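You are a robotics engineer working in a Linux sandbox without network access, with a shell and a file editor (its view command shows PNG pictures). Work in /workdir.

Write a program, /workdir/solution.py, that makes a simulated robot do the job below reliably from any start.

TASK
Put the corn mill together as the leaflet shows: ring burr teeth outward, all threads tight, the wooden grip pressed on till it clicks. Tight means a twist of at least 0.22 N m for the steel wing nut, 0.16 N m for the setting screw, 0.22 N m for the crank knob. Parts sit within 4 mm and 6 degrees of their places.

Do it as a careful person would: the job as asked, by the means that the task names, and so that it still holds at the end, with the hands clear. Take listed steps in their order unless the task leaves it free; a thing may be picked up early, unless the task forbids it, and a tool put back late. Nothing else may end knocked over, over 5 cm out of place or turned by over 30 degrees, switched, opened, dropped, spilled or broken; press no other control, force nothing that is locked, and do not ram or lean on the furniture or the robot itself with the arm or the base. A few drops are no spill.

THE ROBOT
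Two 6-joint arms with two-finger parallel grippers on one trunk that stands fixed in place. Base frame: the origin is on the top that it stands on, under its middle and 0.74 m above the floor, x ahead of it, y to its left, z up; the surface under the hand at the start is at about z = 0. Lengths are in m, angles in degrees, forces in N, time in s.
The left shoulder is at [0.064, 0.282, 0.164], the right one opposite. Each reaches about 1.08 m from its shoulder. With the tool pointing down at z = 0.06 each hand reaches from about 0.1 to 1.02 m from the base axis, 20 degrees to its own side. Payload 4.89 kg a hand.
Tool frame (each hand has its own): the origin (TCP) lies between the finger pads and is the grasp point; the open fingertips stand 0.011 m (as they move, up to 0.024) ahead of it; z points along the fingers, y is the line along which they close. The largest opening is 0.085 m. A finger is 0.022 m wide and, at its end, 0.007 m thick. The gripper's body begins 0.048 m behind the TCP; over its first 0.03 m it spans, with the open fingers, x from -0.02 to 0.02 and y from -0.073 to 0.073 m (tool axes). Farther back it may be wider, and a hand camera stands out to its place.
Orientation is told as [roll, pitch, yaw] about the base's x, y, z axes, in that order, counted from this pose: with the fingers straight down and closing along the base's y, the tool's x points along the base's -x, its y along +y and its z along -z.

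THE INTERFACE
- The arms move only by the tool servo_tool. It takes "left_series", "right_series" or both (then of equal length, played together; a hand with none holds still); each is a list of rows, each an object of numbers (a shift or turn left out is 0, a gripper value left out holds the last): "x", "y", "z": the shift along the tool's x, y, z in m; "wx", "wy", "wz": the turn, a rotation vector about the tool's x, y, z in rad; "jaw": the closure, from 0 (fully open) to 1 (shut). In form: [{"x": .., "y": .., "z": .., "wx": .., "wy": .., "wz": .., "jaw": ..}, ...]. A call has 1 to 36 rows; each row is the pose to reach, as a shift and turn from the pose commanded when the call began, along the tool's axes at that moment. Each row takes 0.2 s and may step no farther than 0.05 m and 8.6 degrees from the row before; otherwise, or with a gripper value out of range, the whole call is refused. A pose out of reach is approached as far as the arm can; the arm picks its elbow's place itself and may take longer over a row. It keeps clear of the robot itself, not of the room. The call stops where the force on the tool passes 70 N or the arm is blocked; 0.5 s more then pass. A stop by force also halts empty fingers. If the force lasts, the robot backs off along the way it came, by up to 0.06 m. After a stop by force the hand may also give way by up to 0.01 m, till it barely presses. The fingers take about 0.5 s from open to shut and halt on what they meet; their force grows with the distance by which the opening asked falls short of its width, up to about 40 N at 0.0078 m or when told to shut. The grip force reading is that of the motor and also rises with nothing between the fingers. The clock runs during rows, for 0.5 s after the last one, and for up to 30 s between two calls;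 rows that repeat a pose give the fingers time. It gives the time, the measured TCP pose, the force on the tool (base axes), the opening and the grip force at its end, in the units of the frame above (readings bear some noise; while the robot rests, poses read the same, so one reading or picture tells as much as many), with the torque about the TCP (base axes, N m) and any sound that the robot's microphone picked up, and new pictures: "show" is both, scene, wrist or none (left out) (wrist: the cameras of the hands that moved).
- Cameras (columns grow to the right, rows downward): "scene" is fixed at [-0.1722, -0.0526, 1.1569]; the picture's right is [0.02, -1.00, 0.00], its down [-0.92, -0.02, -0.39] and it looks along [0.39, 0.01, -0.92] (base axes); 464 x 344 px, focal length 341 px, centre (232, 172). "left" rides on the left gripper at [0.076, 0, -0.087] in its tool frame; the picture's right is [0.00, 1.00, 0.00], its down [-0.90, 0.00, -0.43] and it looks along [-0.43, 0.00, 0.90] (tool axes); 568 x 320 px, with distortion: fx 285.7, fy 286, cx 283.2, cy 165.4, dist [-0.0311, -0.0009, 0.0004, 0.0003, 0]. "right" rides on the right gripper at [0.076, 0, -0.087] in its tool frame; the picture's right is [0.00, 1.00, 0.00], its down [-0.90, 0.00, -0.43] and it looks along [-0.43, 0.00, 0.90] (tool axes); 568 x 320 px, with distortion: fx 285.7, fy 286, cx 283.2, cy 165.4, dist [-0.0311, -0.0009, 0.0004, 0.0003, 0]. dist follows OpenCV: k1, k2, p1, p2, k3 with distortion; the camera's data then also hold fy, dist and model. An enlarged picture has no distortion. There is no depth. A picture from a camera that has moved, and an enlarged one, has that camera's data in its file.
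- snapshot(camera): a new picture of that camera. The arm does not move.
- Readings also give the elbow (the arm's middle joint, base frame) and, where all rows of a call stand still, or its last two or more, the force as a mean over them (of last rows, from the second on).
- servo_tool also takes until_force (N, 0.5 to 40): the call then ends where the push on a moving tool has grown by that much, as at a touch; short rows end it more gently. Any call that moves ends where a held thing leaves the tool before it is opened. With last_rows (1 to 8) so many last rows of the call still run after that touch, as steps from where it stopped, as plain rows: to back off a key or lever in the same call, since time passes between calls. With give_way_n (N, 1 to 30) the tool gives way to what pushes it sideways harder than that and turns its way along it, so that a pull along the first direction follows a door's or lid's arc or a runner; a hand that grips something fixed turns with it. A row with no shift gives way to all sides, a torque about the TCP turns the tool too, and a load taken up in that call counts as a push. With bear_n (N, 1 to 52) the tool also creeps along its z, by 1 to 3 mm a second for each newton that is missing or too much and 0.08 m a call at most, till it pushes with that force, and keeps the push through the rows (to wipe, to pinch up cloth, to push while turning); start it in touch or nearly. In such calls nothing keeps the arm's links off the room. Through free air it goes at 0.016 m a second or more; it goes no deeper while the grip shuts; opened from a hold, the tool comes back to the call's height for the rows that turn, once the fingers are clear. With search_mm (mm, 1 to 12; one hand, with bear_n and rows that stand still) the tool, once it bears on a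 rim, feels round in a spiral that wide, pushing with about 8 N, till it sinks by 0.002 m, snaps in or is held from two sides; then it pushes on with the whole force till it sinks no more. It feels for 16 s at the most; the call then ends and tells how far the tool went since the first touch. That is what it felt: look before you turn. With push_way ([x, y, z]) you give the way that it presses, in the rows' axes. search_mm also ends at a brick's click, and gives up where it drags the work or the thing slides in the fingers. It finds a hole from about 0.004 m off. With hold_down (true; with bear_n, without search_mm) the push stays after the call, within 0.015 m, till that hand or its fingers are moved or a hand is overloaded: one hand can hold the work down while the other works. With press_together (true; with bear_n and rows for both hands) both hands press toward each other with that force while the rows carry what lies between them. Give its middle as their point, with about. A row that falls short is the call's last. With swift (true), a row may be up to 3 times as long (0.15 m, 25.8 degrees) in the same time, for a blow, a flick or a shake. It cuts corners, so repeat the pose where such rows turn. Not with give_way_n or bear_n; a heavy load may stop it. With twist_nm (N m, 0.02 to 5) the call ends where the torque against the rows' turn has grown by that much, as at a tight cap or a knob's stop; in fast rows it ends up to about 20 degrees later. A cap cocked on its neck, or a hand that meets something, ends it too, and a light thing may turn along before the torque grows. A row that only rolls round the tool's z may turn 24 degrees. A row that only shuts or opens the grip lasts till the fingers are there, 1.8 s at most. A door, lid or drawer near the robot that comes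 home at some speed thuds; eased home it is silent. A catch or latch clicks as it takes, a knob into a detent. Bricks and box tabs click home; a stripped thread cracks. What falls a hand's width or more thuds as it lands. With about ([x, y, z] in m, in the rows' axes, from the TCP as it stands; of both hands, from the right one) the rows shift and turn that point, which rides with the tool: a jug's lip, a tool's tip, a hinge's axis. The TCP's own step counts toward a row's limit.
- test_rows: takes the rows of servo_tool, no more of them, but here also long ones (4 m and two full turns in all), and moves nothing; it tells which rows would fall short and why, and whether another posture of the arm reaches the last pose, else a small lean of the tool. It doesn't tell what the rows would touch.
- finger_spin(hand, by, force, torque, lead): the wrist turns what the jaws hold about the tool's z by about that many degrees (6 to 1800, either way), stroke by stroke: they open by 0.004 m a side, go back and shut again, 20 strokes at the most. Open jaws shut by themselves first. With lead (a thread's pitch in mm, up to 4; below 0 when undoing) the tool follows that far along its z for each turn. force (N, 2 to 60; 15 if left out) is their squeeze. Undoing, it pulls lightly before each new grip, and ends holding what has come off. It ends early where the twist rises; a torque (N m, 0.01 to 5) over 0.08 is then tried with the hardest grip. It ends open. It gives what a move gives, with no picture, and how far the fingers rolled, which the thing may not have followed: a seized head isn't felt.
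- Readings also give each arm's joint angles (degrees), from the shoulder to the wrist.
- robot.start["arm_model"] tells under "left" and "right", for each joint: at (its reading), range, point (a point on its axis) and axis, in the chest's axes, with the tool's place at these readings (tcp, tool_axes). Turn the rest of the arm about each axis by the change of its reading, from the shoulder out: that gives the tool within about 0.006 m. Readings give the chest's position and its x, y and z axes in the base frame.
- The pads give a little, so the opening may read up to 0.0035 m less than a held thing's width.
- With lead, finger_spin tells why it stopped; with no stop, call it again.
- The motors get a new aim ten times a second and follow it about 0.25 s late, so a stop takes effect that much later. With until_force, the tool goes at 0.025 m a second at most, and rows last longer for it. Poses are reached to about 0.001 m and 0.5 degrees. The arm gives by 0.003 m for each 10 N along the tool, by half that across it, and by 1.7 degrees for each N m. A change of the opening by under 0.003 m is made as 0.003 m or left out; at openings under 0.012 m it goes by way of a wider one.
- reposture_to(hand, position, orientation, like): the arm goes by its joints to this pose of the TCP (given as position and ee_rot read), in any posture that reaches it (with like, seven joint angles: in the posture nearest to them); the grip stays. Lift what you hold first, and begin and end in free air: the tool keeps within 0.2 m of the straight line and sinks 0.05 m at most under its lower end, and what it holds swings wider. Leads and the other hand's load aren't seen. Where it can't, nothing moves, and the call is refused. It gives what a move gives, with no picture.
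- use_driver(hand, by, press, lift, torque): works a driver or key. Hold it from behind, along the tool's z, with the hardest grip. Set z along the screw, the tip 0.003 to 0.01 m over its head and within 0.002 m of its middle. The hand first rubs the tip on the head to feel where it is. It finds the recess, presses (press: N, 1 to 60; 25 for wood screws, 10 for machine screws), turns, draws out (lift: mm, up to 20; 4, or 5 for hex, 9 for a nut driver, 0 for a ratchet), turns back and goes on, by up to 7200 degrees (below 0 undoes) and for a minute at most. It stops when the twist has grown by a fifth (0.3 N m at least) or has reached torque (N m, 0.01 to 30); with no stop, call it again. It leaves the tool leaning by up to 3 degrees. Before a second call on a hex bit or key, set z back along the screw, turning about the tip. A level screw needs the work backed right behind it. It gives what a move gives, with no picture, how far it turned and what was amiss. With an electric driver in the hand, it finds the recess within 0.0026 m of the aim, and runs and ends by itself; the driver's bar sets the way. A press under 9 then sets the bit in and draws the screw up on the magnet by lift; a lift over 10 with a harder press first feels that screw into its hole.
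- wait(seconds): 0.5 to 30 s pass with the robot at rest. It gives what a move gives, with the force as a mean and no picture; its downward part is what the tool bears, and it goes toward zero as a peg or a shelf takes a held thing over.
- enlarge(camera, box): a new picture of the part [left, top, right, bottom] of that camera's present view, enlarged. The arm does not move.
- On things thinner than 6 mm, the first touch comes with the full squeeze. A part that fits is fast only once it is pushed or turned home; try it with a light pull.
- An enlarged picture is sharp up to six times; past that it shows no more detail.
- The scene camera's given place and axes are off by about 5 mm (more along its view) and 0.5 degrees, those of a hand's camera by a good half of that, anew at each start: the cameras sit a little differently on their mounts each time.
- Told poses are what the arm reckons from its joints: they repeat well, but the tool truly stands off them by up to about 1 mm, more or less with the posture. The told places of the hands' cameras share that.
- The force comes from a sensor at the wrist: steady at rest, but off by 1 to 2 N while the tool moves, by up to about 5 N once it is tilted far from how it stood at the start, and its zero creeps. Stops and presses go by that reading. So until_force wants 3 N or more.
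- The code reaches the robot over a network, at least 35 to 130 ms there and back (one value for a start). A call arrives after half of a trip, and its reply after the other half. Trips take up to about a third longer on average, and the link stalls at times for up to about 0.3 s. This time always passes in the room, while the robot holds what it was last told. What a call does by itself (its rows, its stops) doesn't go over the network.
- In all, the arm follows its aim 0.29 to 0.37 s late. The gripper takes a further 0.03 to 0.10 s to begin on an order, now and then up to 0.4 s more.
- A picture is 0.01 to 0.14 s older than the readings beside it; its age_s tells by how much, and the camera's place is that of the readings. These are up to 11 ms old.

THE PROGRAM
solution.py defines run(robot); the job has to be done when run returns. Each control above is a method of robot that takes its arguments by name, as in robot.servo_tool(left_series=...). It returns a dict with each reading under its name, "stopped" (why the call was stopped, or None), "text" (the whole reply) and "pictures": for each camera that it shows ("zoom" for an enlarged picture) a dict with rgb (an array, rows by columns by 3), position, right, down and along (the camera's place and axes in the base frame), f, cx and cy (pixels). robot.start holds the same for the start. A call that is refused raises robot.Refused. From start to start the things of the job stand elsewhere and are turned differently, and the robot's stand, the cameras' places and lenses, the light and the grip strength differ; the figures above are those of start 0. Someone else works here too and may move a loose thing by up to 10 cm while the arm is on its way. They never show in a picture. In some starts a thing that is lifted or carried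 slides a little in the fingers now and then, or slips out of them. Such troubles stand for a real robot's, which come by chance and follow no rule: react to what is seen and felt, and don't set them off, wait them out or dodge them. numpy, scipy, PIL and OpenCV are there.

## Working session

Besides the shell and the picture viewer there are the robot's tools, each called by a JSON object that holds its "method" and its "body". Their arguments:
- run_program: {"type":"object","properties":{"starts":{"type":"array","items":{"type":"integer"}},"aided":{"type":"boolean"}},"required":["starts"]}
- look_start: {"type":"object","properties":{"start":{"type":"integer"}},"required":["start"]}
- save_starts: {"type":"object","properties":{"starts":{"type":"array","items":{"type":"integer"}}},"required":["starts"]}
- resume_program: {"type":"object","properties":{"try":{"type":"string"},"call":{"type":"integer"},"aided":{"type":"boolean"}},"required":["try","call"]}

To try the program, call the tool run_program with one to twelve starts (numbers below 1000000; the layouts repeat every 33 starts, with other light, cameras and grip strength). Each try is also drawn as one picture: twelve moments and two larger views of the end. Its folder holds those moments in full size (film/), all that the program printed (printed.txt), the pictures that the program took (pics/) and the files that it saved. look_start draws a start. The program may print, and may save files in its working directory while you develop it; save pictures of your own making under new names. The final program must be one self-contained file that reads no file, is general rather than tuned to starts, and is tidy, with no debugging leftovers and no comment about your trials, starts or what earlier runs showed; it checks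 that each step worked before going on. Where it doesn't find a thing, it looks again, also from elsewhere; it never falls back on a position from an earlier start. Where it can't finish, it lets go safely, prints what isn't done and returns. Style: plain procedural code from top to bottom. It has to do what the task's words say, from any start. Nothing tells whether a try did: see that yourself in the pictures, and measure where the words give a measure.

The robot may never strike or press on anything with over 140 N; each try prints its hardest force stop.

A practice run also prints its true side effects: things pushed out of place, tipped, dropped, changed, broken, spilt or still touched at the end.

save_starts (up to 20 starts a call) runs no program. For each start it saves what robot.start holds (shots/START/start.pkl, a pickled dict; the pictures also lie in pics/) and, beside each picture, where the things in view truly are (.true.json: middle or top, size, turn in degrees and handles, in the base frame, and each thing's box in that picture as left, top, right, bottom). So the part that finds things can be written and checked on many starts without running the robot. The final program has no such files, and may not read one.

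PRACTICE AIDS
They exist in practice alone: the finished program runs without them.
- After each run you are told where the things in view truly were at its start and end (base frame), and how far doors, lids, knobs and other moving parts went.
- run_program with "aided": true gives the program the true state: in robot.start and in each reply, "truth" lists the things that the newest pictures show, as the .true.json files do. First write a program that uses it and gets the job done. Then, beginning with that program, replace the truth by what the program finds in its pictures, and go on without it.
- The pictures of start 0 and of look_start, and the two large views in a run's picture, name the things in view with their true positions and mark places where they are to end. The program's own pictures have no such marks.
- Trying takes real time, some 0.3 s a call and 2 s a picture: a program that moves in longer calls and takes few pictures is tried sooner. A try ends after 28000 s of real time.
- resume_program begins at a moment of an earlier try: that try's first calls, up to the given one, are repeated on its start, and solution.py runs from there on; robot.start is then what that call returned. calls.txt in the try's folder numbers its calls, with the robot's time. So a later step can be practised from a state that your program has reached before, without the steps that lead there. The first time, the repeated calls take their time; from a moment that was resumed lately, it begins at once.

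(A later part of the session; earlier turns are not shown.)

View /workdir/m0.png

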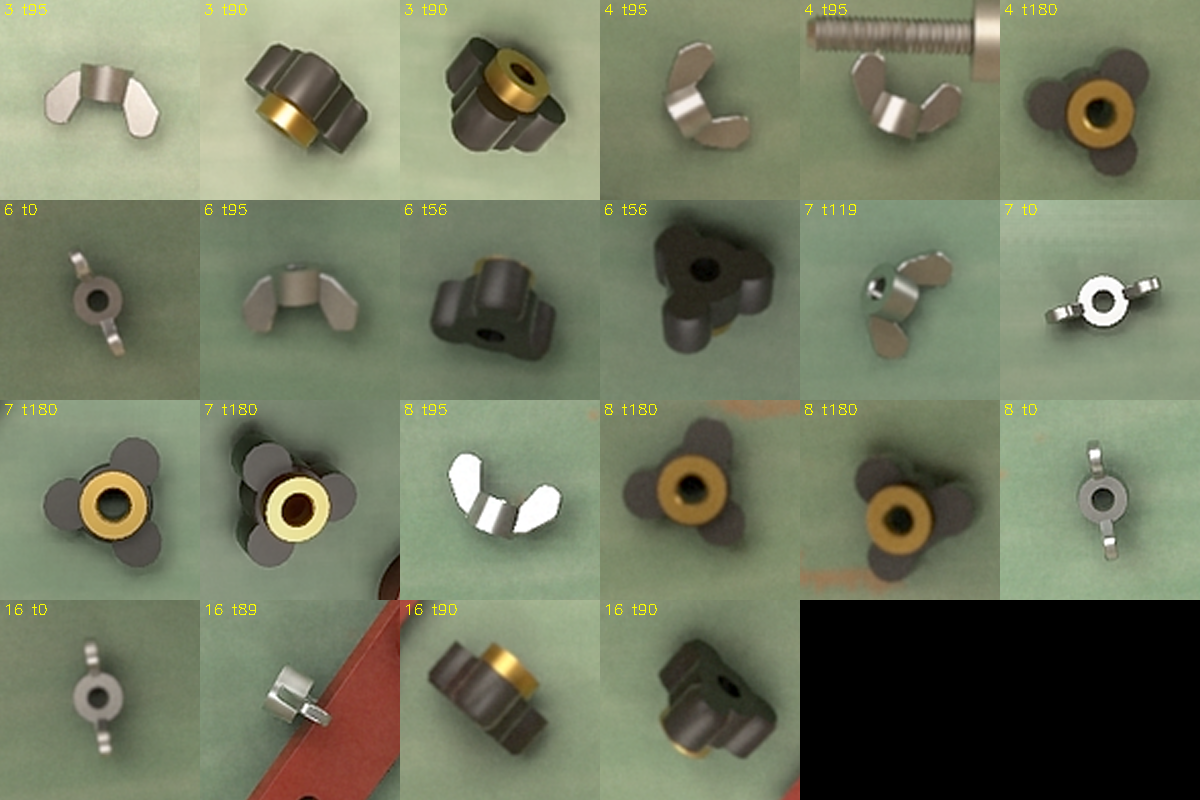

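```bash
cd /workdir && ls dev data && wc -l dev/s*.py && cat data/sol_main.py
```

```text
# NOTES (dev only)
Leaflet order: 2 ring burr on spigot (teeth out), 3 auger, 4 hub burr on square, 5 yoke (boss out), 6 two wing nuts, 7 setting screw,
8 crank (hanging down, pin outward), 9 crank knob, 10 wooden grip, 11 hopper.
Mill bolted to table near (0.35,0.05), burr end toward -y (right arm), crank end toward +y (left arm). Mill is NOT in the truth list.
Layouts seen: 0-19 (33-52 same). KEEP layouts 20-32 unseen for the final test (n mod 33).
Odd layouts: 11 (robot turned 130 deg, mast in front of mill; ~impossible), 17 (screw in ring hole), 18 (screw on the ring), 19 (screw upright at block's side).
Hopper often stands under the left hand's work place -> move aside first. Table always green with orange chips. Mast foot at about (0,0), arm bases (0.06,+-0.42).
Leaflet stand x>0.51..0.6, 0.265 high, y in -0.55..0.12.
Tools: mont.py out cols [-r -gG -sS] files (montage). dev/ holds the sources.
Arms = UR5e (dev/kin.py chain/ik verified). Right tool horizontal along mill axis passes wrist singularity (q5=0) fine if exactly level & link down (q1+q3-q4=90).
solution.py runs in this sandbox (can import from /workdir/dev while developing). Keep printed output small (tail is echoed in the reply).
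A row that falls short (self-collision/reach) gives NO 'stopped'; commanded pose = where it got. Resync aim from readings. Poses reached with ~0.4mm/0.15deg noise per move. Elbow >157 deg is limited.
data:
cal0.pkl
ck
geo0.pkl
keep
s7_old.py
sol_main.py
survey

dev:
__pycache__
base0.py
drops.py
ex.py
g_mill.py
g_parts.py
g_rect.py
kin.py
lib.py
rect.py
s0_head.py
s1_shapes.py
s2_fit.py
s3_arm.py
s4_find.py
s5_look.py
s6_hand.py
s7_steps.py
show.py
t.py
t_col.py
t_crop.py
t_find.py
t_reach.py
t_room.py
t_show.py
t_ways.py
v.py
   84 dev/s0_head.py
  107 dev/s1_shapes.py
  194 dev/s2_fit.py
  437 dev/s3_arm.py
  144 dev/s4_find.py
   65 dev/s5_look.py
  248 dev/s6_hand.py
  439 dev/s7_steps.py
   12 dev/show.py
 1730 total
import sys; sys.path.insert(0,'/workdir/dev')
from lib import *
def run(robot):
    begin(Spy(robot))
    try:
        survey(); check_things()
        for (k,c),t in TRUTH.items():
            if k=='leaflet': state['things']['leaflet']=shift(*c[:2])@turn(Z,t['yaw']+90)
        for n in SEATS: fit_part(n)
    except Trouble as e: log('TROUBLE',e)
    finally: dump()
```

```bash
cd /workdir/dev && cat s0_head.py s1_shapes.py s2_fit.py
```

```text
"""Puts the corn mill together: the right arm works at the burr end, the left at the crank end.

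Poses are 4 x 4 matrices in the base frame (metres); shapes are given in millimetres.
Things are found by fitting the edges of their shapes to the hand cameras' pictures.
"""
import warnings
from itertools import product, takewhile

import cv2
import numpy as np
from scipy.spatial.transform import Rotation

MM = 0.001
X, Y, Z = np.eye(3)
HANDS = ("left", "right")


class Trouble(Exception):
    """A step did not work."""


# ---------------------------------------------------------------- poses

def shift(x=0.0, y=0.0, z=0.0):
    pose = np.eye(4)
    pose[:3, 3] = x, y, z
    return pose


def turn(axis, degrees):
    pose = np.eye(4)
    pose[:3, :3] = Rotation.from_rotvec(np.radians(degrees) * np.asarray(axis)).as_matrix()
    return pose


def frame(origin, z_axis, x_hint):
    z_axis = unit(z_axis)
    y_axis = unit(np.cross(z_axis, x_hint))
    pose = shift(*origin)
    pose[:3, :3] = np.column_stack([np.cross(y_axis, z_axis), y_axis, z_axis])
    return pose


def from_steps(six):
    pose = shift(*six[:3])
    pose[:3, :3] = Rotation.from_rotvec(six[3:]).as_matrix()
    return pose


def to_steps(pose):
    return np.r_[pose[:3, 3], Rotation.from_matrix(pose[:3, :3]).as_rotvec()]


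def inverse(pose):
    return np.linalg.inv(pose)


def apply(pose, points):
    return np.asarray(points) @ pose[:3, :3].T + pose[:3, 3]


def length(vectors):
    return np.linalg.norm(vectors, axis=-1)


def unit(vectors):
    vectors = np.asarray(vectors, float)
    return vectors / np.maximum(length(vectors), 1e-12)[..., None]


def gap(a, b):
    """Distance (m) and angle (degrees) between two poses."""
    steps = to_steps(inverse(a) @ b)
    return length(steps[:3]), np.degrees(length(steps[3:]))


def wrap(degrees, period=360):
    return (degrees + period / 2) % period - period / 2


def heading(vector):
    return np.degrees(np.arctan2(vector[1], vector[0]))


# ---------------------------------------------------------------- shapes

def tube(z0, z1, r0, r1=None, bore=0.0, bore1=None, pose=np.eye(4), rims=(1, 1)):
    """A piece of a cone or cylinder about z; rims says at which ends an edge shows."""
    r1 = r0 if r1 is None else r1
    bore1 = bore if bore1 is None else bore1
    reach = max(r0, r1) * MM
    return {"z": np.array([z0, z1]) * MM, "r": np.array([r0, r1]) * MM,
            "bore": np.array([bore, bore1]) * MM, "pose": pose, "rims": rims,
            "corners": reach * np.array([[1, 1], [-1, 1], [-1, -1], [1, -1]])}


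def prism(corners, z0, z1, pose=np.eye(4), hollow=False):
    """A convex outline (anticlockwise) drawn along z; a hollow one has edges but hides nothing."""
    return {"z": np.array([z0, z1]) * MM, "corners": np.array(corners) * MM, "pose": pose,
            "hollow": hollow}


def box(x0, x1, y0, y1, z0, z1, pose=np.eye(4), hollow=False):
    return prism([(x1, y1), (x0, y1), (x0, y0), (x1, y0)], z0, z1, pose, hollow)


def wings(scale, half_thickness):
    outline = scale * np.array([(7, 3), (12.5, 4.3), (20, 12), (19, 18), (15, 20), (11, 19.5), (5, 10)])
    return [prism(outline, -half_thickness, half_thickness, turn(Z, side) @ turn(X, 90))
            for side in (0, 180)]


# The mill's frame lies in the face of its flange, z along the axis toward the burr end, x up.
# A part's frame lies in the face that goes on first, z pointing away from the mill.
AXIS_HEIGHT = 135 * MM
STUDS = (shift(y=-62 * MM), shift(y=62 * MM))
THROAT = shift(z=-56.6 * MM) @ turn(Y, 90)
CRANK_PIN = shift(x=-95 * MM)
SHAPES = {
    "mill": [tube(0, 9.4, 25.3, bore=22.3), tube(-7, 0, 49.8), tube(-99.7, -7, 27, rims=(1, 0)),
             tube(-122.6, -99.7, 16.7, bore=9, rims=(1, 0)),
             tube(0, 52.1, 30, bore=25.7, pose=THROAT, rims=(0, 1)),
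             box(-10, 10, -72, 72, -6.7, -0.3), box(-133.2, -125.2, -53.7, 53.7, -104.3, 13),
             tube(-103, -28, 16, pose=shift(z=-45 * MM) @ turn(Y, 90), rims=(0, 0)),
             *[tube(0, 50.4, 7.9, 6.9, pose=stud) for stud in STUDS],
             *[tube(50.4, 76, 2.7, pose=stud, rims=(0, 1)) for stud in STUDS]],
    "ring": [tube(0, 9, 45.9, bore=26.8)],
    "auger": [tube(-65.6, -49, 3.8, rims=(1, 0)), box(-5.2, 5.2, -5.2, 5.2, -47, -35.7),
              tube(-35.7, 0, 8, rims=(1, 0)), tube(0, 5, 18, 20), tube(5, 96.6, 13, rims=(0, 0)),
              tube(96.6, 100, 20), box(-6.8, 6.8, -6.8, 6.8, 100, 121)],
    "hub": [tube(0, 7.2, 45.9), tube(7.2, 27.1, 14.9)],
    "yoke": [box(-14, 14, -73.8, 73.8, 0, 7.5), tube(7.5, 18.8, 11, bore=5.5),
             *[tube(7.49, 7.5, 3.65, pose=stud, rims=(0, 1)) for stud in STUDS]],
    "nut": [tube(0, 8.7, 7.2, 6.85, bore=3.25), *wings(0.86, 1.6)],
    "screw": [tube(-28, 0, 3.4, rims=(1, 0)), tube(0, 3, 8.45, rims=(1, 0)),
              tube(3, 12.1, 8.45, 5.8, rims=(0, 1)), *wings(1.0, 1.8)],
    "crank": [tube(0, 13.7, 16), box(-5.5, 5.5, -5.5, 5.5, 13.7, 13.7, hollow=True),
              box(-95, 0, -7.5, 7.5, 2, 10), tube(0, 13.5, 14, pose=CRANK_PIN),
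              tube(13.5, 58, 4.9, pose=CRANK_PIN)],
    "knob": [tube(0, 6, 9, rims=(1, 0)), tube(6, 19.8, 11, bore=4.2),
             *[tube(6, 18.8, 6.9, pose=turn(Z, lobe) @ shift(x=12.5 * MM)) for lobe in (0, 120, 240)]],
    "grip": [tube(0, 25, 12.5, 14.5, bore=5.5, rims=(1, 0)), tube(25, 48, 14.5, rims=(0, 0)),
             tube(48, 66, 14.5, 13.6, rims=(0, 0)), tube(66, 71.1, 13.6, 8.5, rims=(0, 1))],
    "hopper": [tube(0, 15, 22.4, bore=20, rims=(1, 0)), tube(15, 18, 24, bore=20, rims=(0, 1)),
               tube(18, 77.7, 26, 60, bore=24, bore1=56.2, rims=(0, 0)), tube(77.7, 90, 60, bore=56.2)],
    "block": [box(-30, 30, -30, 30, 0, 36), tube(35.99, 36, 4.9, rims=(0, 1))],
    "leaflet": [prism([(-96, 0), (96, 0), (42, 265)], -210, 210, turn(X, 90))],
}


def shape_of(name):
    return SHAPES[kind_of(name)]


def kind_of(name):
    return name.split()[0]


def fingertip(opening):
    """How far (m) the fingertips stand ahead of the TCP at this opening (m)."""
    return (np.sqrt(57.15 ** 2 - (opening / MM / 2 - 4.9) ** 2) - 43) * 0.95 * MM + 11 * MM


def finger_shape(opening):
    inner, tip = opening / MM / 2, fingertip(opening) / MM
    pad = [(inner, tip), (inner, tip - 40), (inner + 24, tip - 40), (inner + 7, tip)]
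    across = turn(Z, 90) @ turn(X, 90)
    return [solid for side in (0, 180) for solid in (
        prism(pad, -11, 11, turn(Z, side) @ across),
        box(-20, 20, inner, inner + 31, -78, tip - 38, turn(Z, side)))]


def distance_to(points, shape, pose):
    """Roughly how far points lie outside a shape (below 0: inside)."""
    nearest = np.full(points.shape[:-1], np.inf)
    for solid in shape:
        local, z = apply(inverse(pose @ solid["pose"]), points), solid["z"]
        if "r" in solid:
            radius = length(local[..., :2])
            aside = radius - np.interp(local[..., 2], z, solid["r"])
            if solid["bore"].any():
                aside = np.maximum(aside, np.interp(local[..., 2], z, solid["bore"]) - radius)
        else:
            normals = unit(np.roll(solid["corners"], -1, axis=0) - solid["corners"])[:, ::-1] * [1, -1]
            aside = (local[..., :2] @ normals.T - (normals * solid["corners"]).sum(1)).max(-1)
        beyond = np.maximum(z[0] - local[..., 2], local[..., 2] - z[1])
        nearest = np.minimum(nearest, np.hypot(aside.clip(0), beyond.clip(0))
                             + np.maximum(aside, beyond).clip(max=0))
    return nearest


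# ---------------------------------------------------------------- edges of shapes

def line_points(a, b, spacing):
    count = int(length(b - a) / spacing + 0.5)
    share = (np.arange(count)[:, None] + 0.5) / max(count, 1)
    return np.hstack([a + share * (b - a), np.tile(unit(b - a), (count, 1))])


def circle_points(radius, z, spacing):
    angle = np.linspace(0, 2 * np.pi, max(10, int(2 * np.pi * radius / spacing)), endpoint=False)
    cos, sin = np.cos(angle), np.sin(angle)
    return np.column_stack([radius * cos, radius * sin, z + 0 * cos, -sin, cos, 0 * cos])


def edge_points(shape, eye, spacing):
    """Points and tangents of a shape's edges and outlines as seen from eye, in its own frame."""
    found = []
    for solid in shape:
        z, pieces = solid["z"], [np.zeros((0, 6))]
        if "r" in solid:
            for end in np.flatnonzero(solid["rims"]):
                pieces += [circle_points(r, z[end], spacing)
                           for r in (solid["r"][end], solid["bore"][end]) if r > 0]
            seen_from, r = apply(inverse(solid["pose"]), eye), solid["r"]
            at_eye = r[0] + (r[1] - r[0]) * (seen_from[2] - z[0]) / (z[1] - z[0])
            cosine = at_eye / max(length(seen_from[:2]), 1e-9)
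            for side in (-1, 1) if abs(cosine) < 1 else ():
                angle = np.radians(heading(seen_from)) + side * np.arccos(cosine)
                ends = np.column_stack([r * np.cos(angle), r * np.sin(angle), z])
                pieces.append(line_points(ends[0], ends[1], spacing))
        else:
            for a, b in zip(solid["corners"], np.roll(solid["corners"], 1, axis=0)):
                pieces += [line_points(np.r_[a, end], np.r_[b, end], spacing) for end in set(z)]
                pieces.append(line_points(np.r_[a, z[0]], np.r_[a, z[1]], spacing))
        pieces = np.vstack(pieces)
        found.append(np.hstack([apply(solid["pose"], pieces[:, :3]),
                                pieces[:, 3:] @ solid["pose"][:3, :3].T]))
    found = np.vstack(found)
    return found[:, :3], found[:, 3:]


def hidden(points, eye, things):
    """Which points are hidden from eye by things, a list of (shape, pose)."""
    slack = 0.15 * MM
    result = np.zeros(len(points), bool)
    for shape, pose in things:
        for solid in shape:
            if solid.get("hollow"):
                continue
            to_solid = inverse(pose @ solid["pose"])
            start = apply(to_solid, points)
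            way = apply(to_solid, eye) - start
            corners, z = solid["corners"], solid["z"]
            side = unit(np.roll(corners, -1, axis=0) - corners)
            normals = np.vstack([np.column_stack([side[:, 1], -side[:, 0], 0 * side[:, 0]]), -Z, Z])
            limits = np.r_[(normals[:-2, :2] * corners).sum(1), -z[0], z[1]] - slack
            rate = way @ normals.T + 1e-12
            share = (limits - start @ normals.T) / rate
            enter = np.where(rate < 0, share, 0).max(1).clip(0)
            leave = np.where(rate > 0, share, 1).min(1).clip(max=1)
            hit = np.flatnonzero(enter < leave)
            if "r" in solid and len(hit):
                share = np.linspace(enter[hit], leave[hit], 12)
                probe = start[hit] + share[..., None] * way[hit]
                radius = length(probe[..., :2])
                inside = radius < np.interp(probe[..., 2], z, solid["r"]) - slack
                walled = radius > np.interp(probe[..., 2], z, solid["bore"]) + slack
                hit = hit[inside.any(0) & walled.any(0)]
            result[hit] = True
    return result


# ---------------------------------------------------------------- fitting shapes to pictures

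def camera_pose(view):
    return view["told"] @ view["mount"]["error"]


def project(view, points, camera=None):
    local = apply(inverse(camera_pose(view) if camera is None else camera), points)
    return view["f"] * local[..., :2] / np.maximum(local[..., 2:], 1e-3) + view["centre"]


def pixel_size(view, point):
    return max(apply(inverse(camera_pose(view)), point)[2], 0.05) / view["f"]


def in_picture(view, pixels, margin=3):
    size = np.array(view["rgb"].shape[1::-1])
    return ((pixels > margin) & (pixels < size - 1 - margin)).all(-1)


def sample(image, pixels):
    pixels = pixels.astype(np.float32)
    return cv2.remap(image, pixels[..., 0], pixels[..., 1], cv2.INTER_LINEAR)


def contrast_map(view, blur):
    """Per pixel, the products gx gx, gx gy and gy gy of the brightness and colour gradients."""
    if blur not in view["maps"]:
        red, green, blue = np.log(view["rgb"].astype(np.float32) + 25).transpose(2, 0, 1)
        layers = np.dstack([(red + green + blue) / 3, 2 * (red - green), 0.7 * (green - blue)])
        layers = cv2.GaussianBlur(layers, (0, 0), blur) * (np.hypot(blur, 1) / 8)
        gx, gy = cv2.Sobel(layers, -1, 1, 0), cv2.Sobel(layers, -1, 0, 1)
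        view["maps"][blur] = np.dstack([(gx * gx).sum(2), (gx * gy).sum(2),
                                        (gy * gy).sum(2)]).astype(np.float32)
    return view["maps"][blur]


def edge_strength(view, pixels, normals, blur):
    """Contrast across an edge with these normals, less the contrast along it."""
    xx, xy, yy = np.moveaxis(sample(contrast_map(view, blur), pixels), -1, 0)
    nx, ny = normals[..., 0], normals[..., 1]
    across = xx * nx * nx + 2 * xy * nx * ny + yy * ny * ny
    return np.sqrt((across - 3 * (xx + yy - across)).clip(0))


def visible_edges(view, shape, pose, others=(), step=4.0):
    """The shape's edge points that the view can see, with their pixels and normals there."""
    eye = camera_pose(view)[:3, 3]
    spacing = step * pixel_size(view, pose[:3, 3])
    points, tangents = edge_points(shape, apply(inverse(pose), eye), spacing)
    world = apply(pose, points)
    pixels = project(view, world)
    keep = np.flatnonzero(in_picture(view, pixels))
    keep = keep[~hidden(world[keep], eye, [(shape, pose), *view["fingers"], *others])]
    along = unit(project(view, apply(pose, points[keep] + 1e-4 * tangents[keep])) - pixels[keep])
    return points[keep], pixels[keep], along[:, ::-1] * [1, -1]


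def edge_candidates(view, pixels, normals, reach):
    """Offsets (pixels) and weights of the picture's edges along each normal."""
    steps = np.arange(-int(reach) - 2, int(reach) + 2.1, 0.5)
    strength = edge_strength(view, pixels[:, None] + steps[:, None] * normals[:, None],
                             normals[:, None], 0.9)
    before, middle, after = strength[:, :-2], strength[:, 1:-1], strength[:, 2:]
    peak = (middle > before) & (middle >= after) & (middle > 0.012)
    offsets = steps[1:-1] + 0.25 * (after - before) / np.maximum(2 * middle - before - after, 1e-9)
    return offsets * peak, peak * middle ** 2 / (middle ** 2 + 0.05 ** 2)


def small_motions(pose):
    return [pose @ from_steps(1e-5 * step) for step in np.eye(6)]


def fit(views, shape, pose, play, others=(), reach=3.0, mounts=()):
    """Moves pose till the shape's edges lie on those in the views.

    play is how far the pose may be off: mm along and degrees about its own x, y and z.
    reach (mm) is how far edges are looked for. The errors of the cameras' mounts that are
    listed are fitted too. Gives the pose and the share of the edges that were found.
    """
    play = np.r_[play, [3, 3, 3, 0.4, 0.4, 0.4] * len(mounts)]
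    stiffness = (np.maximum(play, 1e-4) * np.resize([MM] * 3 + [np.pi / 180] * 3, len(play))) ** -2
    moved = np.zeros(len(play))
    for width in reach * MM * np.array([1, 0.6, 0.35, 0.2, 0.1, 0]):
        terms = []
        for view in views:
            points, pixels, normals = visible_edges(view, shape, pose, others)
            if len(points) < 3:
                continue
            spread = max(width / pixel_size(view, pose[:3, 3]), 1.0)
            slopes = [project(view, apply(near, points)) for near in small_motions(pose)]
            for mount in mounts:
                slopes += [project(view, apply(pose, points), near) if mount is view["mount"]
                           else pixels for near in small_motions(camera_pose(view))]
            slopes = ((np.array(slopes) - pixels) * normals).sum(2).T / 1e-5
            terms.append((slopes, spread, *edge_candidates(view, pixels, normals, 2 * spread)))
        if not terms:
            return pose, 0.0
        step = np.zeros(len(play))
        for _ in range(8):
            matrix, pull, found = np.diag(stiffness), -stiffness * moved, []
            for slopes, spread, offsets, weights in terms:
                weights = weights * np.exp(-0.5 * ((offsets - (slopes @ step)[:, None]) / spread) ** 2)
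                total = weights.sum(1)
                target = (weights * offsets).sum(1) / (total + 1e-9)
                trust = total / (total + 0.15) / (2 * spread) ** 2
                matrix += slopes.T @ (slopes * trust[:, None])
                pull += slopes.T @ (trust * target)
                found.append(total / (total + 0.15) * 1.15)
            step = np.linalg.solve(matrix, pull)
        moved += step
        pose = pose @ from_steps(step[:6])
        for mount, change in zip(mounts, step[6:].reshape(-1, 6)):
            mount["error"] = mount["error"] @ from_steps(change)
    return pose, float(np.concatenate(found).clip(max=1).mean())


def best_fit(views, shape, starts, play, others=(), reach=3.0):
    """The best of the fits that begin at these poses; the first is given the benefit of the doubt."""
    matches = [fit(views, shape, start, play, others, reach) for start in starts]
    return max(matches, key=lambda match: match[1] + 0.015 * (match is matches[0]))
```

```bash
cd /workdir/dev && cat s3_arm.py
```

```text
# ---------------------------------------------------------------- the arms and the room they need

# robot, its newest readings, the cameras' mount errors, the poses of the things (things),
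# what each hand holds with its pose in the tool's frame (held) and the parts on the mill (fitted)
state = {}

UPPER_ARM, FOREARM, WRIST_SIDE, WRIST_LINK, HAND_LENGTH = 0.425, 0.3922, 0.134, 0.0997, 0.242
JOINTS_LOW = np.array([-120, -80, 0, 15, -60, -150, -170])
JOINTS_HIGH = np.array([140, 90, 0, 155, 230, 150, 170])
WIDE_OPEN = 85 * MM
MAST = np.array([(0, 0, 0.05, 0.055), (0.045, 0, 0.085, 0.035), (-0.08, 0, 0.085, 0.04),
                 *[(-0.3 * up, -0.06 * up, 0.1 + up, 0.035) for up in np.arange(0.04, 0.7, 0.05)]])


def side_of(hand):
    return 1 if hand == "right" else -1


def other(hand):
    return "left" if hand == "right" else "right"


def arm_base(hand):
    return np.array([0.06, -0.42 * side_of(hand), 0.164])


def reading(hand, name):
    return np.array(state["readings"][f"{hand}_{name}"], float)


def joints(hand):
    return reading(hand, "joint angles")


def opening_of(hand):
    return float(reading(hand, "grip_width"))


def tool_pose(hand):
    pose = shift(*reading(hand, "position"))
    pose[:3, :3] = Rotation.from_euler("xyz", reading(hand, "ee_rot"), degrees=True).as_matrix()
    return pose @ turn(Y, 180)


def arm_frames(hand, angles):
    """For rows of joint angles: the tool's poses, and balls (x, y, z, radius) that cover the arm."""
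    pan, lift, _, elbow, pitch, bend, roll = np.radians(np.atleast_2d(angles)).T[..., None]
    side = side_of(hand)
    ahead, aside = np.cos(pan) * X + side * np.sin(pan) * Y, side * np.cos(pan) * Y - np.sin(pan) * X
    slopes = (lift, lift + elbow, lift + elbow - pitch + np.pi / 2, lift + elbow - pitch + np.pi)
    upper, fore, link, down = [ahead * np.sin(slope) + Z * np.cos(slope) for slope in slopes]
    base = arm_base(hand) + 0 * ahead
    middle = base + UPPER_ARM * upper
    wrist = middle + FOREARM * fore
    centre = wrist + WRIST_SIDE * aside + WRIST_LINK * link
    along = np.cos(bend) * aside + np.sin(bend) * down
    across = -np.cos(roll) * link - side * np.sin(roll) * np.cross(along, link)
    tool = np.tile(np.eye(4), (len(pan), 1, 1))
    tool[:, :3] = np.stack([across, np.cross(along, across), along, centre + HAND_LENGTH * along], -1)
    balls = [(base - 0.12 * Z, 0.078), (base, 0.066), (base + 0.08 * aside, 0.062),
             (base + 0.15 * aside, 0.062),
             *[(base + 0.138 * aside + far * upper, 0.052) for far in np.arange(0.08, 0.4, 0.068)],
             *[(middle + far * aside, 0.062) for far in (0.15, 0.075, 0)],
             *[(middle + far * fore, 0.044) for far in np.arange(0.08, 0.36, 0.062)],
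             *[(wrist + far * aside, 0.046) for far in (-0.015, 0.06)],
             *[(centre - far * link, 0.046) for far in (0.12, 0.065)],
             *[(centre + far * along, 0.044) for far in (-0.02, 0.03, 0.08)]]
    return tool, np.stack([np.column_stack([at, np.full(len(at), size)]) for at, size in balls], 1)


def hand_balls(opening):
    """Balls that cover the gripper and its camera, in the tool's frame."""
    inner, tip = opening / MM / 2, fingertip(opening) / MM
    balls = [(0, 0, -130, 49), (0, 0, -106, 43), (79, 0, -99, 32), (50, 0, -128, 26)]
    for y in (-1, 1):
        balls += [(0, y * 18, -70, 24), (0, y * (inner + 13), tip - 54, 23), (0, y * 44, -78, 24)]
        balls += [(x * (11 - size), y * (inner + size), tip - back, size) for x in (-1, 0, 1)
                  for back, size in ((3.6, 3.6), (10, 4), (18, 6), (29, 10))]
    return np.array(balls) * MM


def postures(hand, pose):
    """The joint angles, within their ranges, that put the tool at pose."""
    side, along = side_of(hand), pose[:3, 2]
    centre = pose[:3, 3] - HAND_LENGTH * along - arm_base(hand)
    if length(centre[:2]) < WRIST_SIDE + 0.02:
        return []
    pan = np.arctan2(side * centre[1], centre[0]) - np.arcsin(WRIST_SIDE / length(centre[:2]))
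    ahead, aside = np.cos(pan) * X + side * np.sin(pan) * Y, side * np.cos(pan) * Y - np.sin(pan) * X
    found = []
    for flip in (1, -1):
        slope = np.arctan2(flip * along @ ahead, flip * along[2]) - np.pi / 2
        link = ahead * np.sin(slope) + Z * np.cos(slope)
        wrist = centre - WRIST_LINK * link
        out, up = wrist @ ahead, wrist[2]
        cosine = (out ** 2 + up ** 2 - UPPER_ARM ** 2 - FOREARM ** 2) / (2 * UPPER_ARM * FOREARM)
        elbow = np.arccos(np.clip(cosine, -1, 1))
        lift = np.arctan2(out, up) - np.arctan2(FOREARM * np.sin(elbow), UPPER_ARM + FOREARM * cosine)
        roll = side * np.arctan2(pose[:3, 0] @ np.cross(link, along), -pose[:3, 0] @ link)
        angles = np.degrees([pan, lift, 0, elbow, lift + elbow - slope + np.pi / 2,
                             flip * np.arccos(np.clip(along @ aside, -1, 1)), roll])
        angles[4] = wrap(angles[4] - 90) + 90
        if (angles >= JOINTS_LOW).all() and (angles <= JOINTS_HIGH).all():
            found.append(angles)
    return found


def ball_gaps(these, those):
    apart = length(these[..., :, None, :3] - those[..., None, :, :3])
    return (apart - these[..., :, None, 3] - those[..., None, :, 3]).min((-1, -2))


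def outline_of(name, spacing=8 * MM):
    return edge_points(shape_of(name), X, spacing)[0]


SIZES = {kind: length(outline_of(kind)).max() for kind in SHAPES}


def room_around(balls, ignore=()):
    """For rows of balls, the least distance to the things that are not to be ignored."""
    room = np.full(balls.shape[:-1], 0.06)
    for name, pose in state["things"].items():
        near = length(balls[..., :3] - pose[:3, 3]) - balls[..., 3] < SIZES[kind_of(name)] + 0.06
        if name not in ignore and near.any():
            shape = shape_of(name) + [tube(0, 100, 20.5)] * (name == "auger")
            room[near] = np.minimum(room[near], distance_to(balls[near][:, :3], shape, pose)
                                    - balls[near][:, 3])
    return room.min(-1)


def placed_balls(tools, balls):
    centres = np.einsum("nij,kj->nki", tools[:, :3, :3], balls[:, :3]) + tools[:, None, :3, 3]
    return np.dstack([centres, np.tile(balls[:, 3], (len(tools), 1))])


def all_balls(hand, angles, opening):
    tools, arm = arm_frames(hand, angles)
    return np.vstack([arm[0], placed_balls(tools, hand_balls(opening))[0]])


def load_balls(load):
    if load is None:
        return np.zeros((0, 4))
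    points = apply(load[1], outline_of(load[0]))
    return np.column_stack([points, np.zeros(len(points))])


def clearance(hand, angles, opening, load=None, ignore=(), floor=0.0, far=None):
    """For rows of joint angles, the room left round the arm, its hand and its load.

    far is the posture in which the other arm is reckoned with, if not as it stands.
    """
    tools, arm = arm_frames(hand, angles)
    end = placed_balls(tools, np.vstack([hand_balls(opening), load_balls(load)]))
    moving = np.concatenate([arm[:, 2:], end], 1)
    wrist_on = moving[:, 16:]
    body = [ball_gaps(wrist_on, arm[:, :12]), ball_gaps(end, arm[:, 12:17]), ball_gaps(moving, MAST)]
    if other(hand) not in ignore:
        far_tool, far_arm = arm_frames(other(hand), joints(other(hand)) if far is None else far)
        far_end = placed_balls(far_tool, np.vstack([hand_balls(opening_of(other(hand))),
                                                    load_balls(state["held"][other(hand)])[::4]]))
        body.append(ball_gaps(moving, np.vstack([far_arm[0], far_end[0]])) - 0.02)
    under_shoulder = room_around(arm[:, 2:4] + [0, 0, 0, 0.02], ignore)
    return np.min([np.min(body, 0) - 0.015, (moving[..., 2] - moving[..., 3]).min(1) - floor,
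                   room_around(moving[:, 2:], ignore), 10 * under_shoulder], 0)


def between(start, goal, step=3.0):
    return np.linspace(start, goal, int(np.abs(goal - start).max() / step) + 2)


def route(hand, goal):
    """Joint angles that lead clear of everything from where the arm is to goal."""
    start, opening, load = joints(hand), opening_of(hand), state["held"][hand]
    least = clearance(hand, [start, goal], opening, load).min()
    margin = min(0.025, least - 0.2 * abs(least) - MM)

    def is_clear(a, b):
        steps = between(a, b)
        wrists = arm_frames(hand, steps)[0] @ [0, 0, -HAND_LENGTH, 1]
        pans = np.radians(steps[:, 0])
        out = ((wrists[:, :2] - arm_base(hand)[:2])
               * np.column_stack([np.cos(pans), side_of(hand) * np.sin(pans)])).sum(1)
        return (out.min() > 0.06 and clearance(hand, steps[::5], opening, load).min() > margin
                and clearance(hand, steps, opening, load).min() > margin)

    if is_clear(start, goal):
        return [start, goal]
    dice = np.random.default_rng(0)
    trees = ([[start]], [[goal]])
    for attempt in range(500):
        spread = min(1.0, 0.15 + attempt / 80)
        via = start + (goal - start) * dice.uniform(size=7 if attempt % 2 else 1)
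        via = via + spread * dice.normal([0, -15, 0, -25, 0, 0, 0], [30, 20, 0, 25, 30, 25, 25])
        via = via.clip(JOINTS_LOW, JOINTS_HIGH)
        if clearance(hand, via, opening, load)[0] < margin:
            continue
        reached = []
        for tree in trees:
            nearest = sorted(tree[1:], key=lambda path: length(path[-1] - via))[:2]
            path = next((path for path in [tree[0], *nearest] if is_clear(path[-1], via)), None)
            if path:
                tree.append(path + [via])
                reached.append(path)
        if len(reached) == 2:
            return reached[0] + [via] + reached[1][::-1]
    raise Trouble(f"the {hand} arm finds no clear way")


# ---------------------------------------------------------------- moving

def load_pose(hand):
    return tool_pose(hand) @ state["held"][hand][1]


def forget(name, pose):
    state["last seen"][name] = pose[:3, 3]
    state["things"].pop(name, None)


def call(control, **arguments):
    """Calls one of the robot's controls, and checks that the hands still have their loads."""
    reply = getattr(state["robot"], control)(**arguments)
    state["readings"].update(reply)
    for hand, load in state["held"].items():
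        if load and (opening_of(hand) < 1.5 * MM or "left the tool" in reply["text"]):
            forget(load[0], load_pose(hand))
            state["held"][hand] = None
            state["aims"][hand] = tool_pose(hand)
            raise Trouble(f"the {load[0]} has slipped out of the fingers")
    return reply


def aim(hand):
    """The pose that the tool was last told to take."""
    return state["aims"][hand]


def servo(hand, poses, openings=(), **options):
    """One call with a row for each pose; openings (m) go with the first rows."""
    rows = [dict(zip(("x", "y", "z", "wx", "wy", "wz"), to_steps(inverse(aim(hand)) @ pose).tolist()))
            for pose in poses]
    for row, opening in zip(rows, openings):
        row["jaw"] = float(np.clip(1 - opening / WIDE_OPEN, 0, 1))
    reply = call("servo_tool", **{hand + "_series": rows}, **options)
    reply["short"] = bool(reply["stopped"]) or "out of reach" in reply["text"]
    state["aims"][hand] = tool_pose(hand) if reply["short"] or "bear_n" in options else poses[-1]
    return reply


def swing(hand, angles):
    """Moves the arm a short way by its joints, as it must where its wrist is nearly straight."""
    pose = arm_frames(hand, angles)[0][0]
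    turns = Rotation.from_matrix((pose @ turn(Y, 180))[:3, :3]).as_euler("xyz", degrees=True)
    reply = call("reposture_to", hand=hand, position=pose[:3, 3].tolist(), orientation=turns.tolist(),
                 like=angles.tolist())
    reply["short"] = bool(reply["stopped"])
    state["aims"][hand] = tool_pose(hand) if reply["short"] else pose
    return reply


def hanging_posture(hand, pose):
    """The posture for a level tool in which the hand hangs under the forearm."""
    return min(postures(hand, pose), key=lambda angles: abs(angles[1] + angles[3] - angles[4] - 90))


def turned_about(pose, point, axis, degrees):
    return shift(*point) @ turn(axis, degrees) @ shift(*-point) @ pose


def levelled(pose, pivot):
    return turned_about(pose, pivot, unit(np.cross(Z, pose[:3, 2])), np.degrees(np.arcsin(pose[2, 2])))


def with_wrist_bent(hand, pose, pivot, bend):
    """The level pose, swung round pivot till the wrist is bent by bend (degrees)."""
    return turned_about(pose, pivot, Z, side_of(hand) * (bend - hanging_posture(hand, pose)[5]))


def set_jaws(hand, opening):
    servo(hand, [aim(hand)] * 3, [opening])


def follow(hand, poses, **options):
    """Plays poses as rows, in as few calls as can be, till one falls short."""
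    batch = []
    for index, pose in enumerate(poses):
        batch.append(pose)
        if index == len(poses) - 1 or len(batch) == 35 or gap(aim(hand), pose)[1] > 150:
            reply = servo(hand, batch + [pose], **options)
            batch = []
            if reply["short"]:
                break
    return reply


def blend(start, goal, share):
    return start @ from_steps(share * to_steps(inverse(start) @ goal))


def probe(hand, goal, force, speed=0.024):
    """Moves the tool along a straight line till it meets force (N); tells how far from goal it ends."""
    for _ in range(3):
        far, angle = gap(aim(hand), goal)
        shares = np.linspace(0, 1, int(max(far / (0.2 * speed), angle / 4)) + 2)[1:]
        reply = follow(hand, [blend(aim(hand), goal, share) for share in shares], until_force=force)
        if reply["stopped"] or not reply["short"] or abs(joints(hand)[5]) > 3:
            break
        pivot = aim(hand)[:3, 3]
        bend = np.sign(hanging_posture(hand, levelled(goal, goal[:3, 3]))[5])
        swing(hand, hanging_posture(hand, with_wrist_bent(hand, levelled(aim(hand), pivot), pivot, bend)))
    return gap(aim(hand), goal)[0]


def glide(hand, goal, force=10):
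    """Moves the tool along a straight line that is meant to be free."""
    if probe(hand, goal, force) > 2 * MM:
        raise Trouble(f"the {hand} hand has met something")


def settle(hand, goal, way=None):
    """Moves the tool to goal, and to and fro there to average out the arm's error."""
    way = goal[:3, 2] if way is None else way
    for count, back in enumerate((2 * MM, 0, 2 * MM, 0)):
        glide(hand, shift(*(-back * way)) @ goal)
        state["aims"][hand] = blend(aim(hand), tool_pose(hand), 1 / (count + 1.3))


def sweep(hand, angles):
    """Leads the tool along the path of these closely spaced joint angles, easing in and out."""
    pace = 0.7 if state["held"][hand] else 1.0
    tools = arm_frames(hand, angles)[0]
    turns = Rotation.from_matrix(tools[1:, :3, :3] @ tools[:-1, :3, :3].transpose(0, 2, 1))
    effort = np.max([length(np.diff(tools[:, :3, 3], axis=0)) / (0.042 * pace),
                     np.degrees(turns.magnitude()) / 7.5, np.abs(np.diff(angles, axis=0)).max(1) / 10], 0)
    progress = np.r_[0, np.cumsum(effort)]
    weights = np.r_[0.3, 0.7, np.ones(max(0, int(progress[-1]) - 1)), 0.7, 0.3]
    marks = np.cumsum(weights) / weights.sum() * progress[-1]
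    steps = np.column_stack([np.interp(marks, progress, column) for column in angles.T])
    return follow(hand, list(arm_frames(hand, steps)[0]))


def stretches(corners):
    """The route in pieces, cut where the wrist comes near its straight position or leaves it."""
    for a, b in zip(corners, corners[1:]):
        angles = between(a, b, 0.5)
        cuts = np.unique(np.r_[0, np.flatnonzero(np.diff(np.abs(angles[:, 5]) < 6)), len(angles) - 1])
        yield from (angles[first:last + 1] for first, last in zip(cuts, cuts[1:]))


def travel(hand, goal):
    """Moves the arm to the joint angles goal along a clear route."""
    for _ in range(3):
        if np.abs(joints(hand) - goal).max() < 0.6:
            return
        for angles in stretches(route(hand, goal)):
            reply = swing(hand, angles[-1]) if abs(angles[:, 5].mean()) < 6 else sweep(hand, angles)
            if reply["stopped"]:
                raise Trouble(reply["stopped"])
            if reply["short"]:
                break
        else:
            return
    raise Trouble(f"the {hand} arm falls short of its goal")


def effort_to(hand, angles):
    """How far the joints have to turn; a wrist bent backward counts as far."""
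    return length((angles - joints(hand)) * [1, 1, 0, 1, 0.6, 0.6, 0.4]) + 250 * (angles[5] < -30)


def has_room(hand, pose, margin):
    """The postures in which the arm has room with its tool at pose."""
    return [angles for angles in postures(hand, pose)
            if clearance(hand, angles, opening_of(hand), state["held"][hand])[0] > margin]


def go_to(hand, *poses, margin=4 * MM):
    """Moves the tool to that one of these poses which is nearest and has room."""
    options = [angles for pose in poses for angles in has_room(hand, pose, margin)]
    if not options:
        raise Trouble(f"the {hand} arm has no room where it has to go")
    travel(hand, min(options, key=lambda angles: effort_to(hand, angles)))


def rest_of(hand):
    """The posture that has the arm raised and swung as far outward as its shoulder has room."""
    rests = np.array([[pan, -20, 0, 85, 65, 90, 0] for pan in np.arange(25, -46, -5.0)])
    free = clearance(hand, rests, WIDE_OPEN, ignore=HANDS) > 0.012
    return rests[max(0, np.argmin(np.r_[free, False]) - 1)]


def park(hand):
    travel(hand, rest_of(hand))


# ---------------------------------------------------------------- looking

CAMERA = frame([0.076, 0, -0.087], [-0.431, 0, 0.902], Y)
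SIGHT = unit([-0.29, 0, 0.957])


def picture(hand, target, radius):
    """An enlarged picture of what lies within radius of the point target."""
    local = apply(inverse(tool_pose(hand) @ CAMERA), target)
    lens = state["lenses"][hand]
    size = np.array(lens["rgb"].shape[1::-1])
    half = size * np.clip(lens["f"] * radius / local[2] / size[1], 1 / 12, 1 / 2)
    middle = np.clip(lens["f"] * local[:2] / local[2] + [lens["cx"], lens["cy"]], half, size - half)
    corners = [int(round(value)) for value in np.r_[middle - half, middle + half]]
    shot = call("enlarge", camera=hand, box=corners)["pictures"]["zoom"]
    return {"rgb": shot["rgb"], "told": frame(shot["position"], shot["along"], shot["right"]),
            "f": shot["f"], "centre": np.array([shot["cx"], shot["cy"]]) - 0.5,
            "mount": state["mounts"][hand], "maps": {},
            "robot": np.vstack([MAST, *[arm_frames(each, joints(each))[1][0] for each in HANDS]]),
            "fingers": [(finger_shape(opening_of(each)), tool_pose(each)) for each in HANDS]}


def sighting_pose(eye, target, up):
    """The tool's pose that has its camera at eye, looking at target, on the side up of the hand."""
    return frame(eye, np.subtract(target, eye), up) @ inverse(frame(CAMERA[:3, 3], SIGHT, X))


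def look_from(hand, eye, target, up, radius):
    go_to(hand, sighting_pose(eye, target, up), margin=0.015)
    return picture(hand, target, radius)


def begin(robot):
    warnings.filterwarnings("ignore")
    state.update(robot=robot, readings=dict(robot.start), lenses=robot.start["pictures"], things={}, fitted=[],
                 held=dict.fromkeys(HANDS), mounts={hand: {"error": np.eye(4), "views": []} for hand in HANDS})
    state["last seen"] = {}
    state["aims"] = {hand: tool_pose(hand) for hand in HANDS}
```

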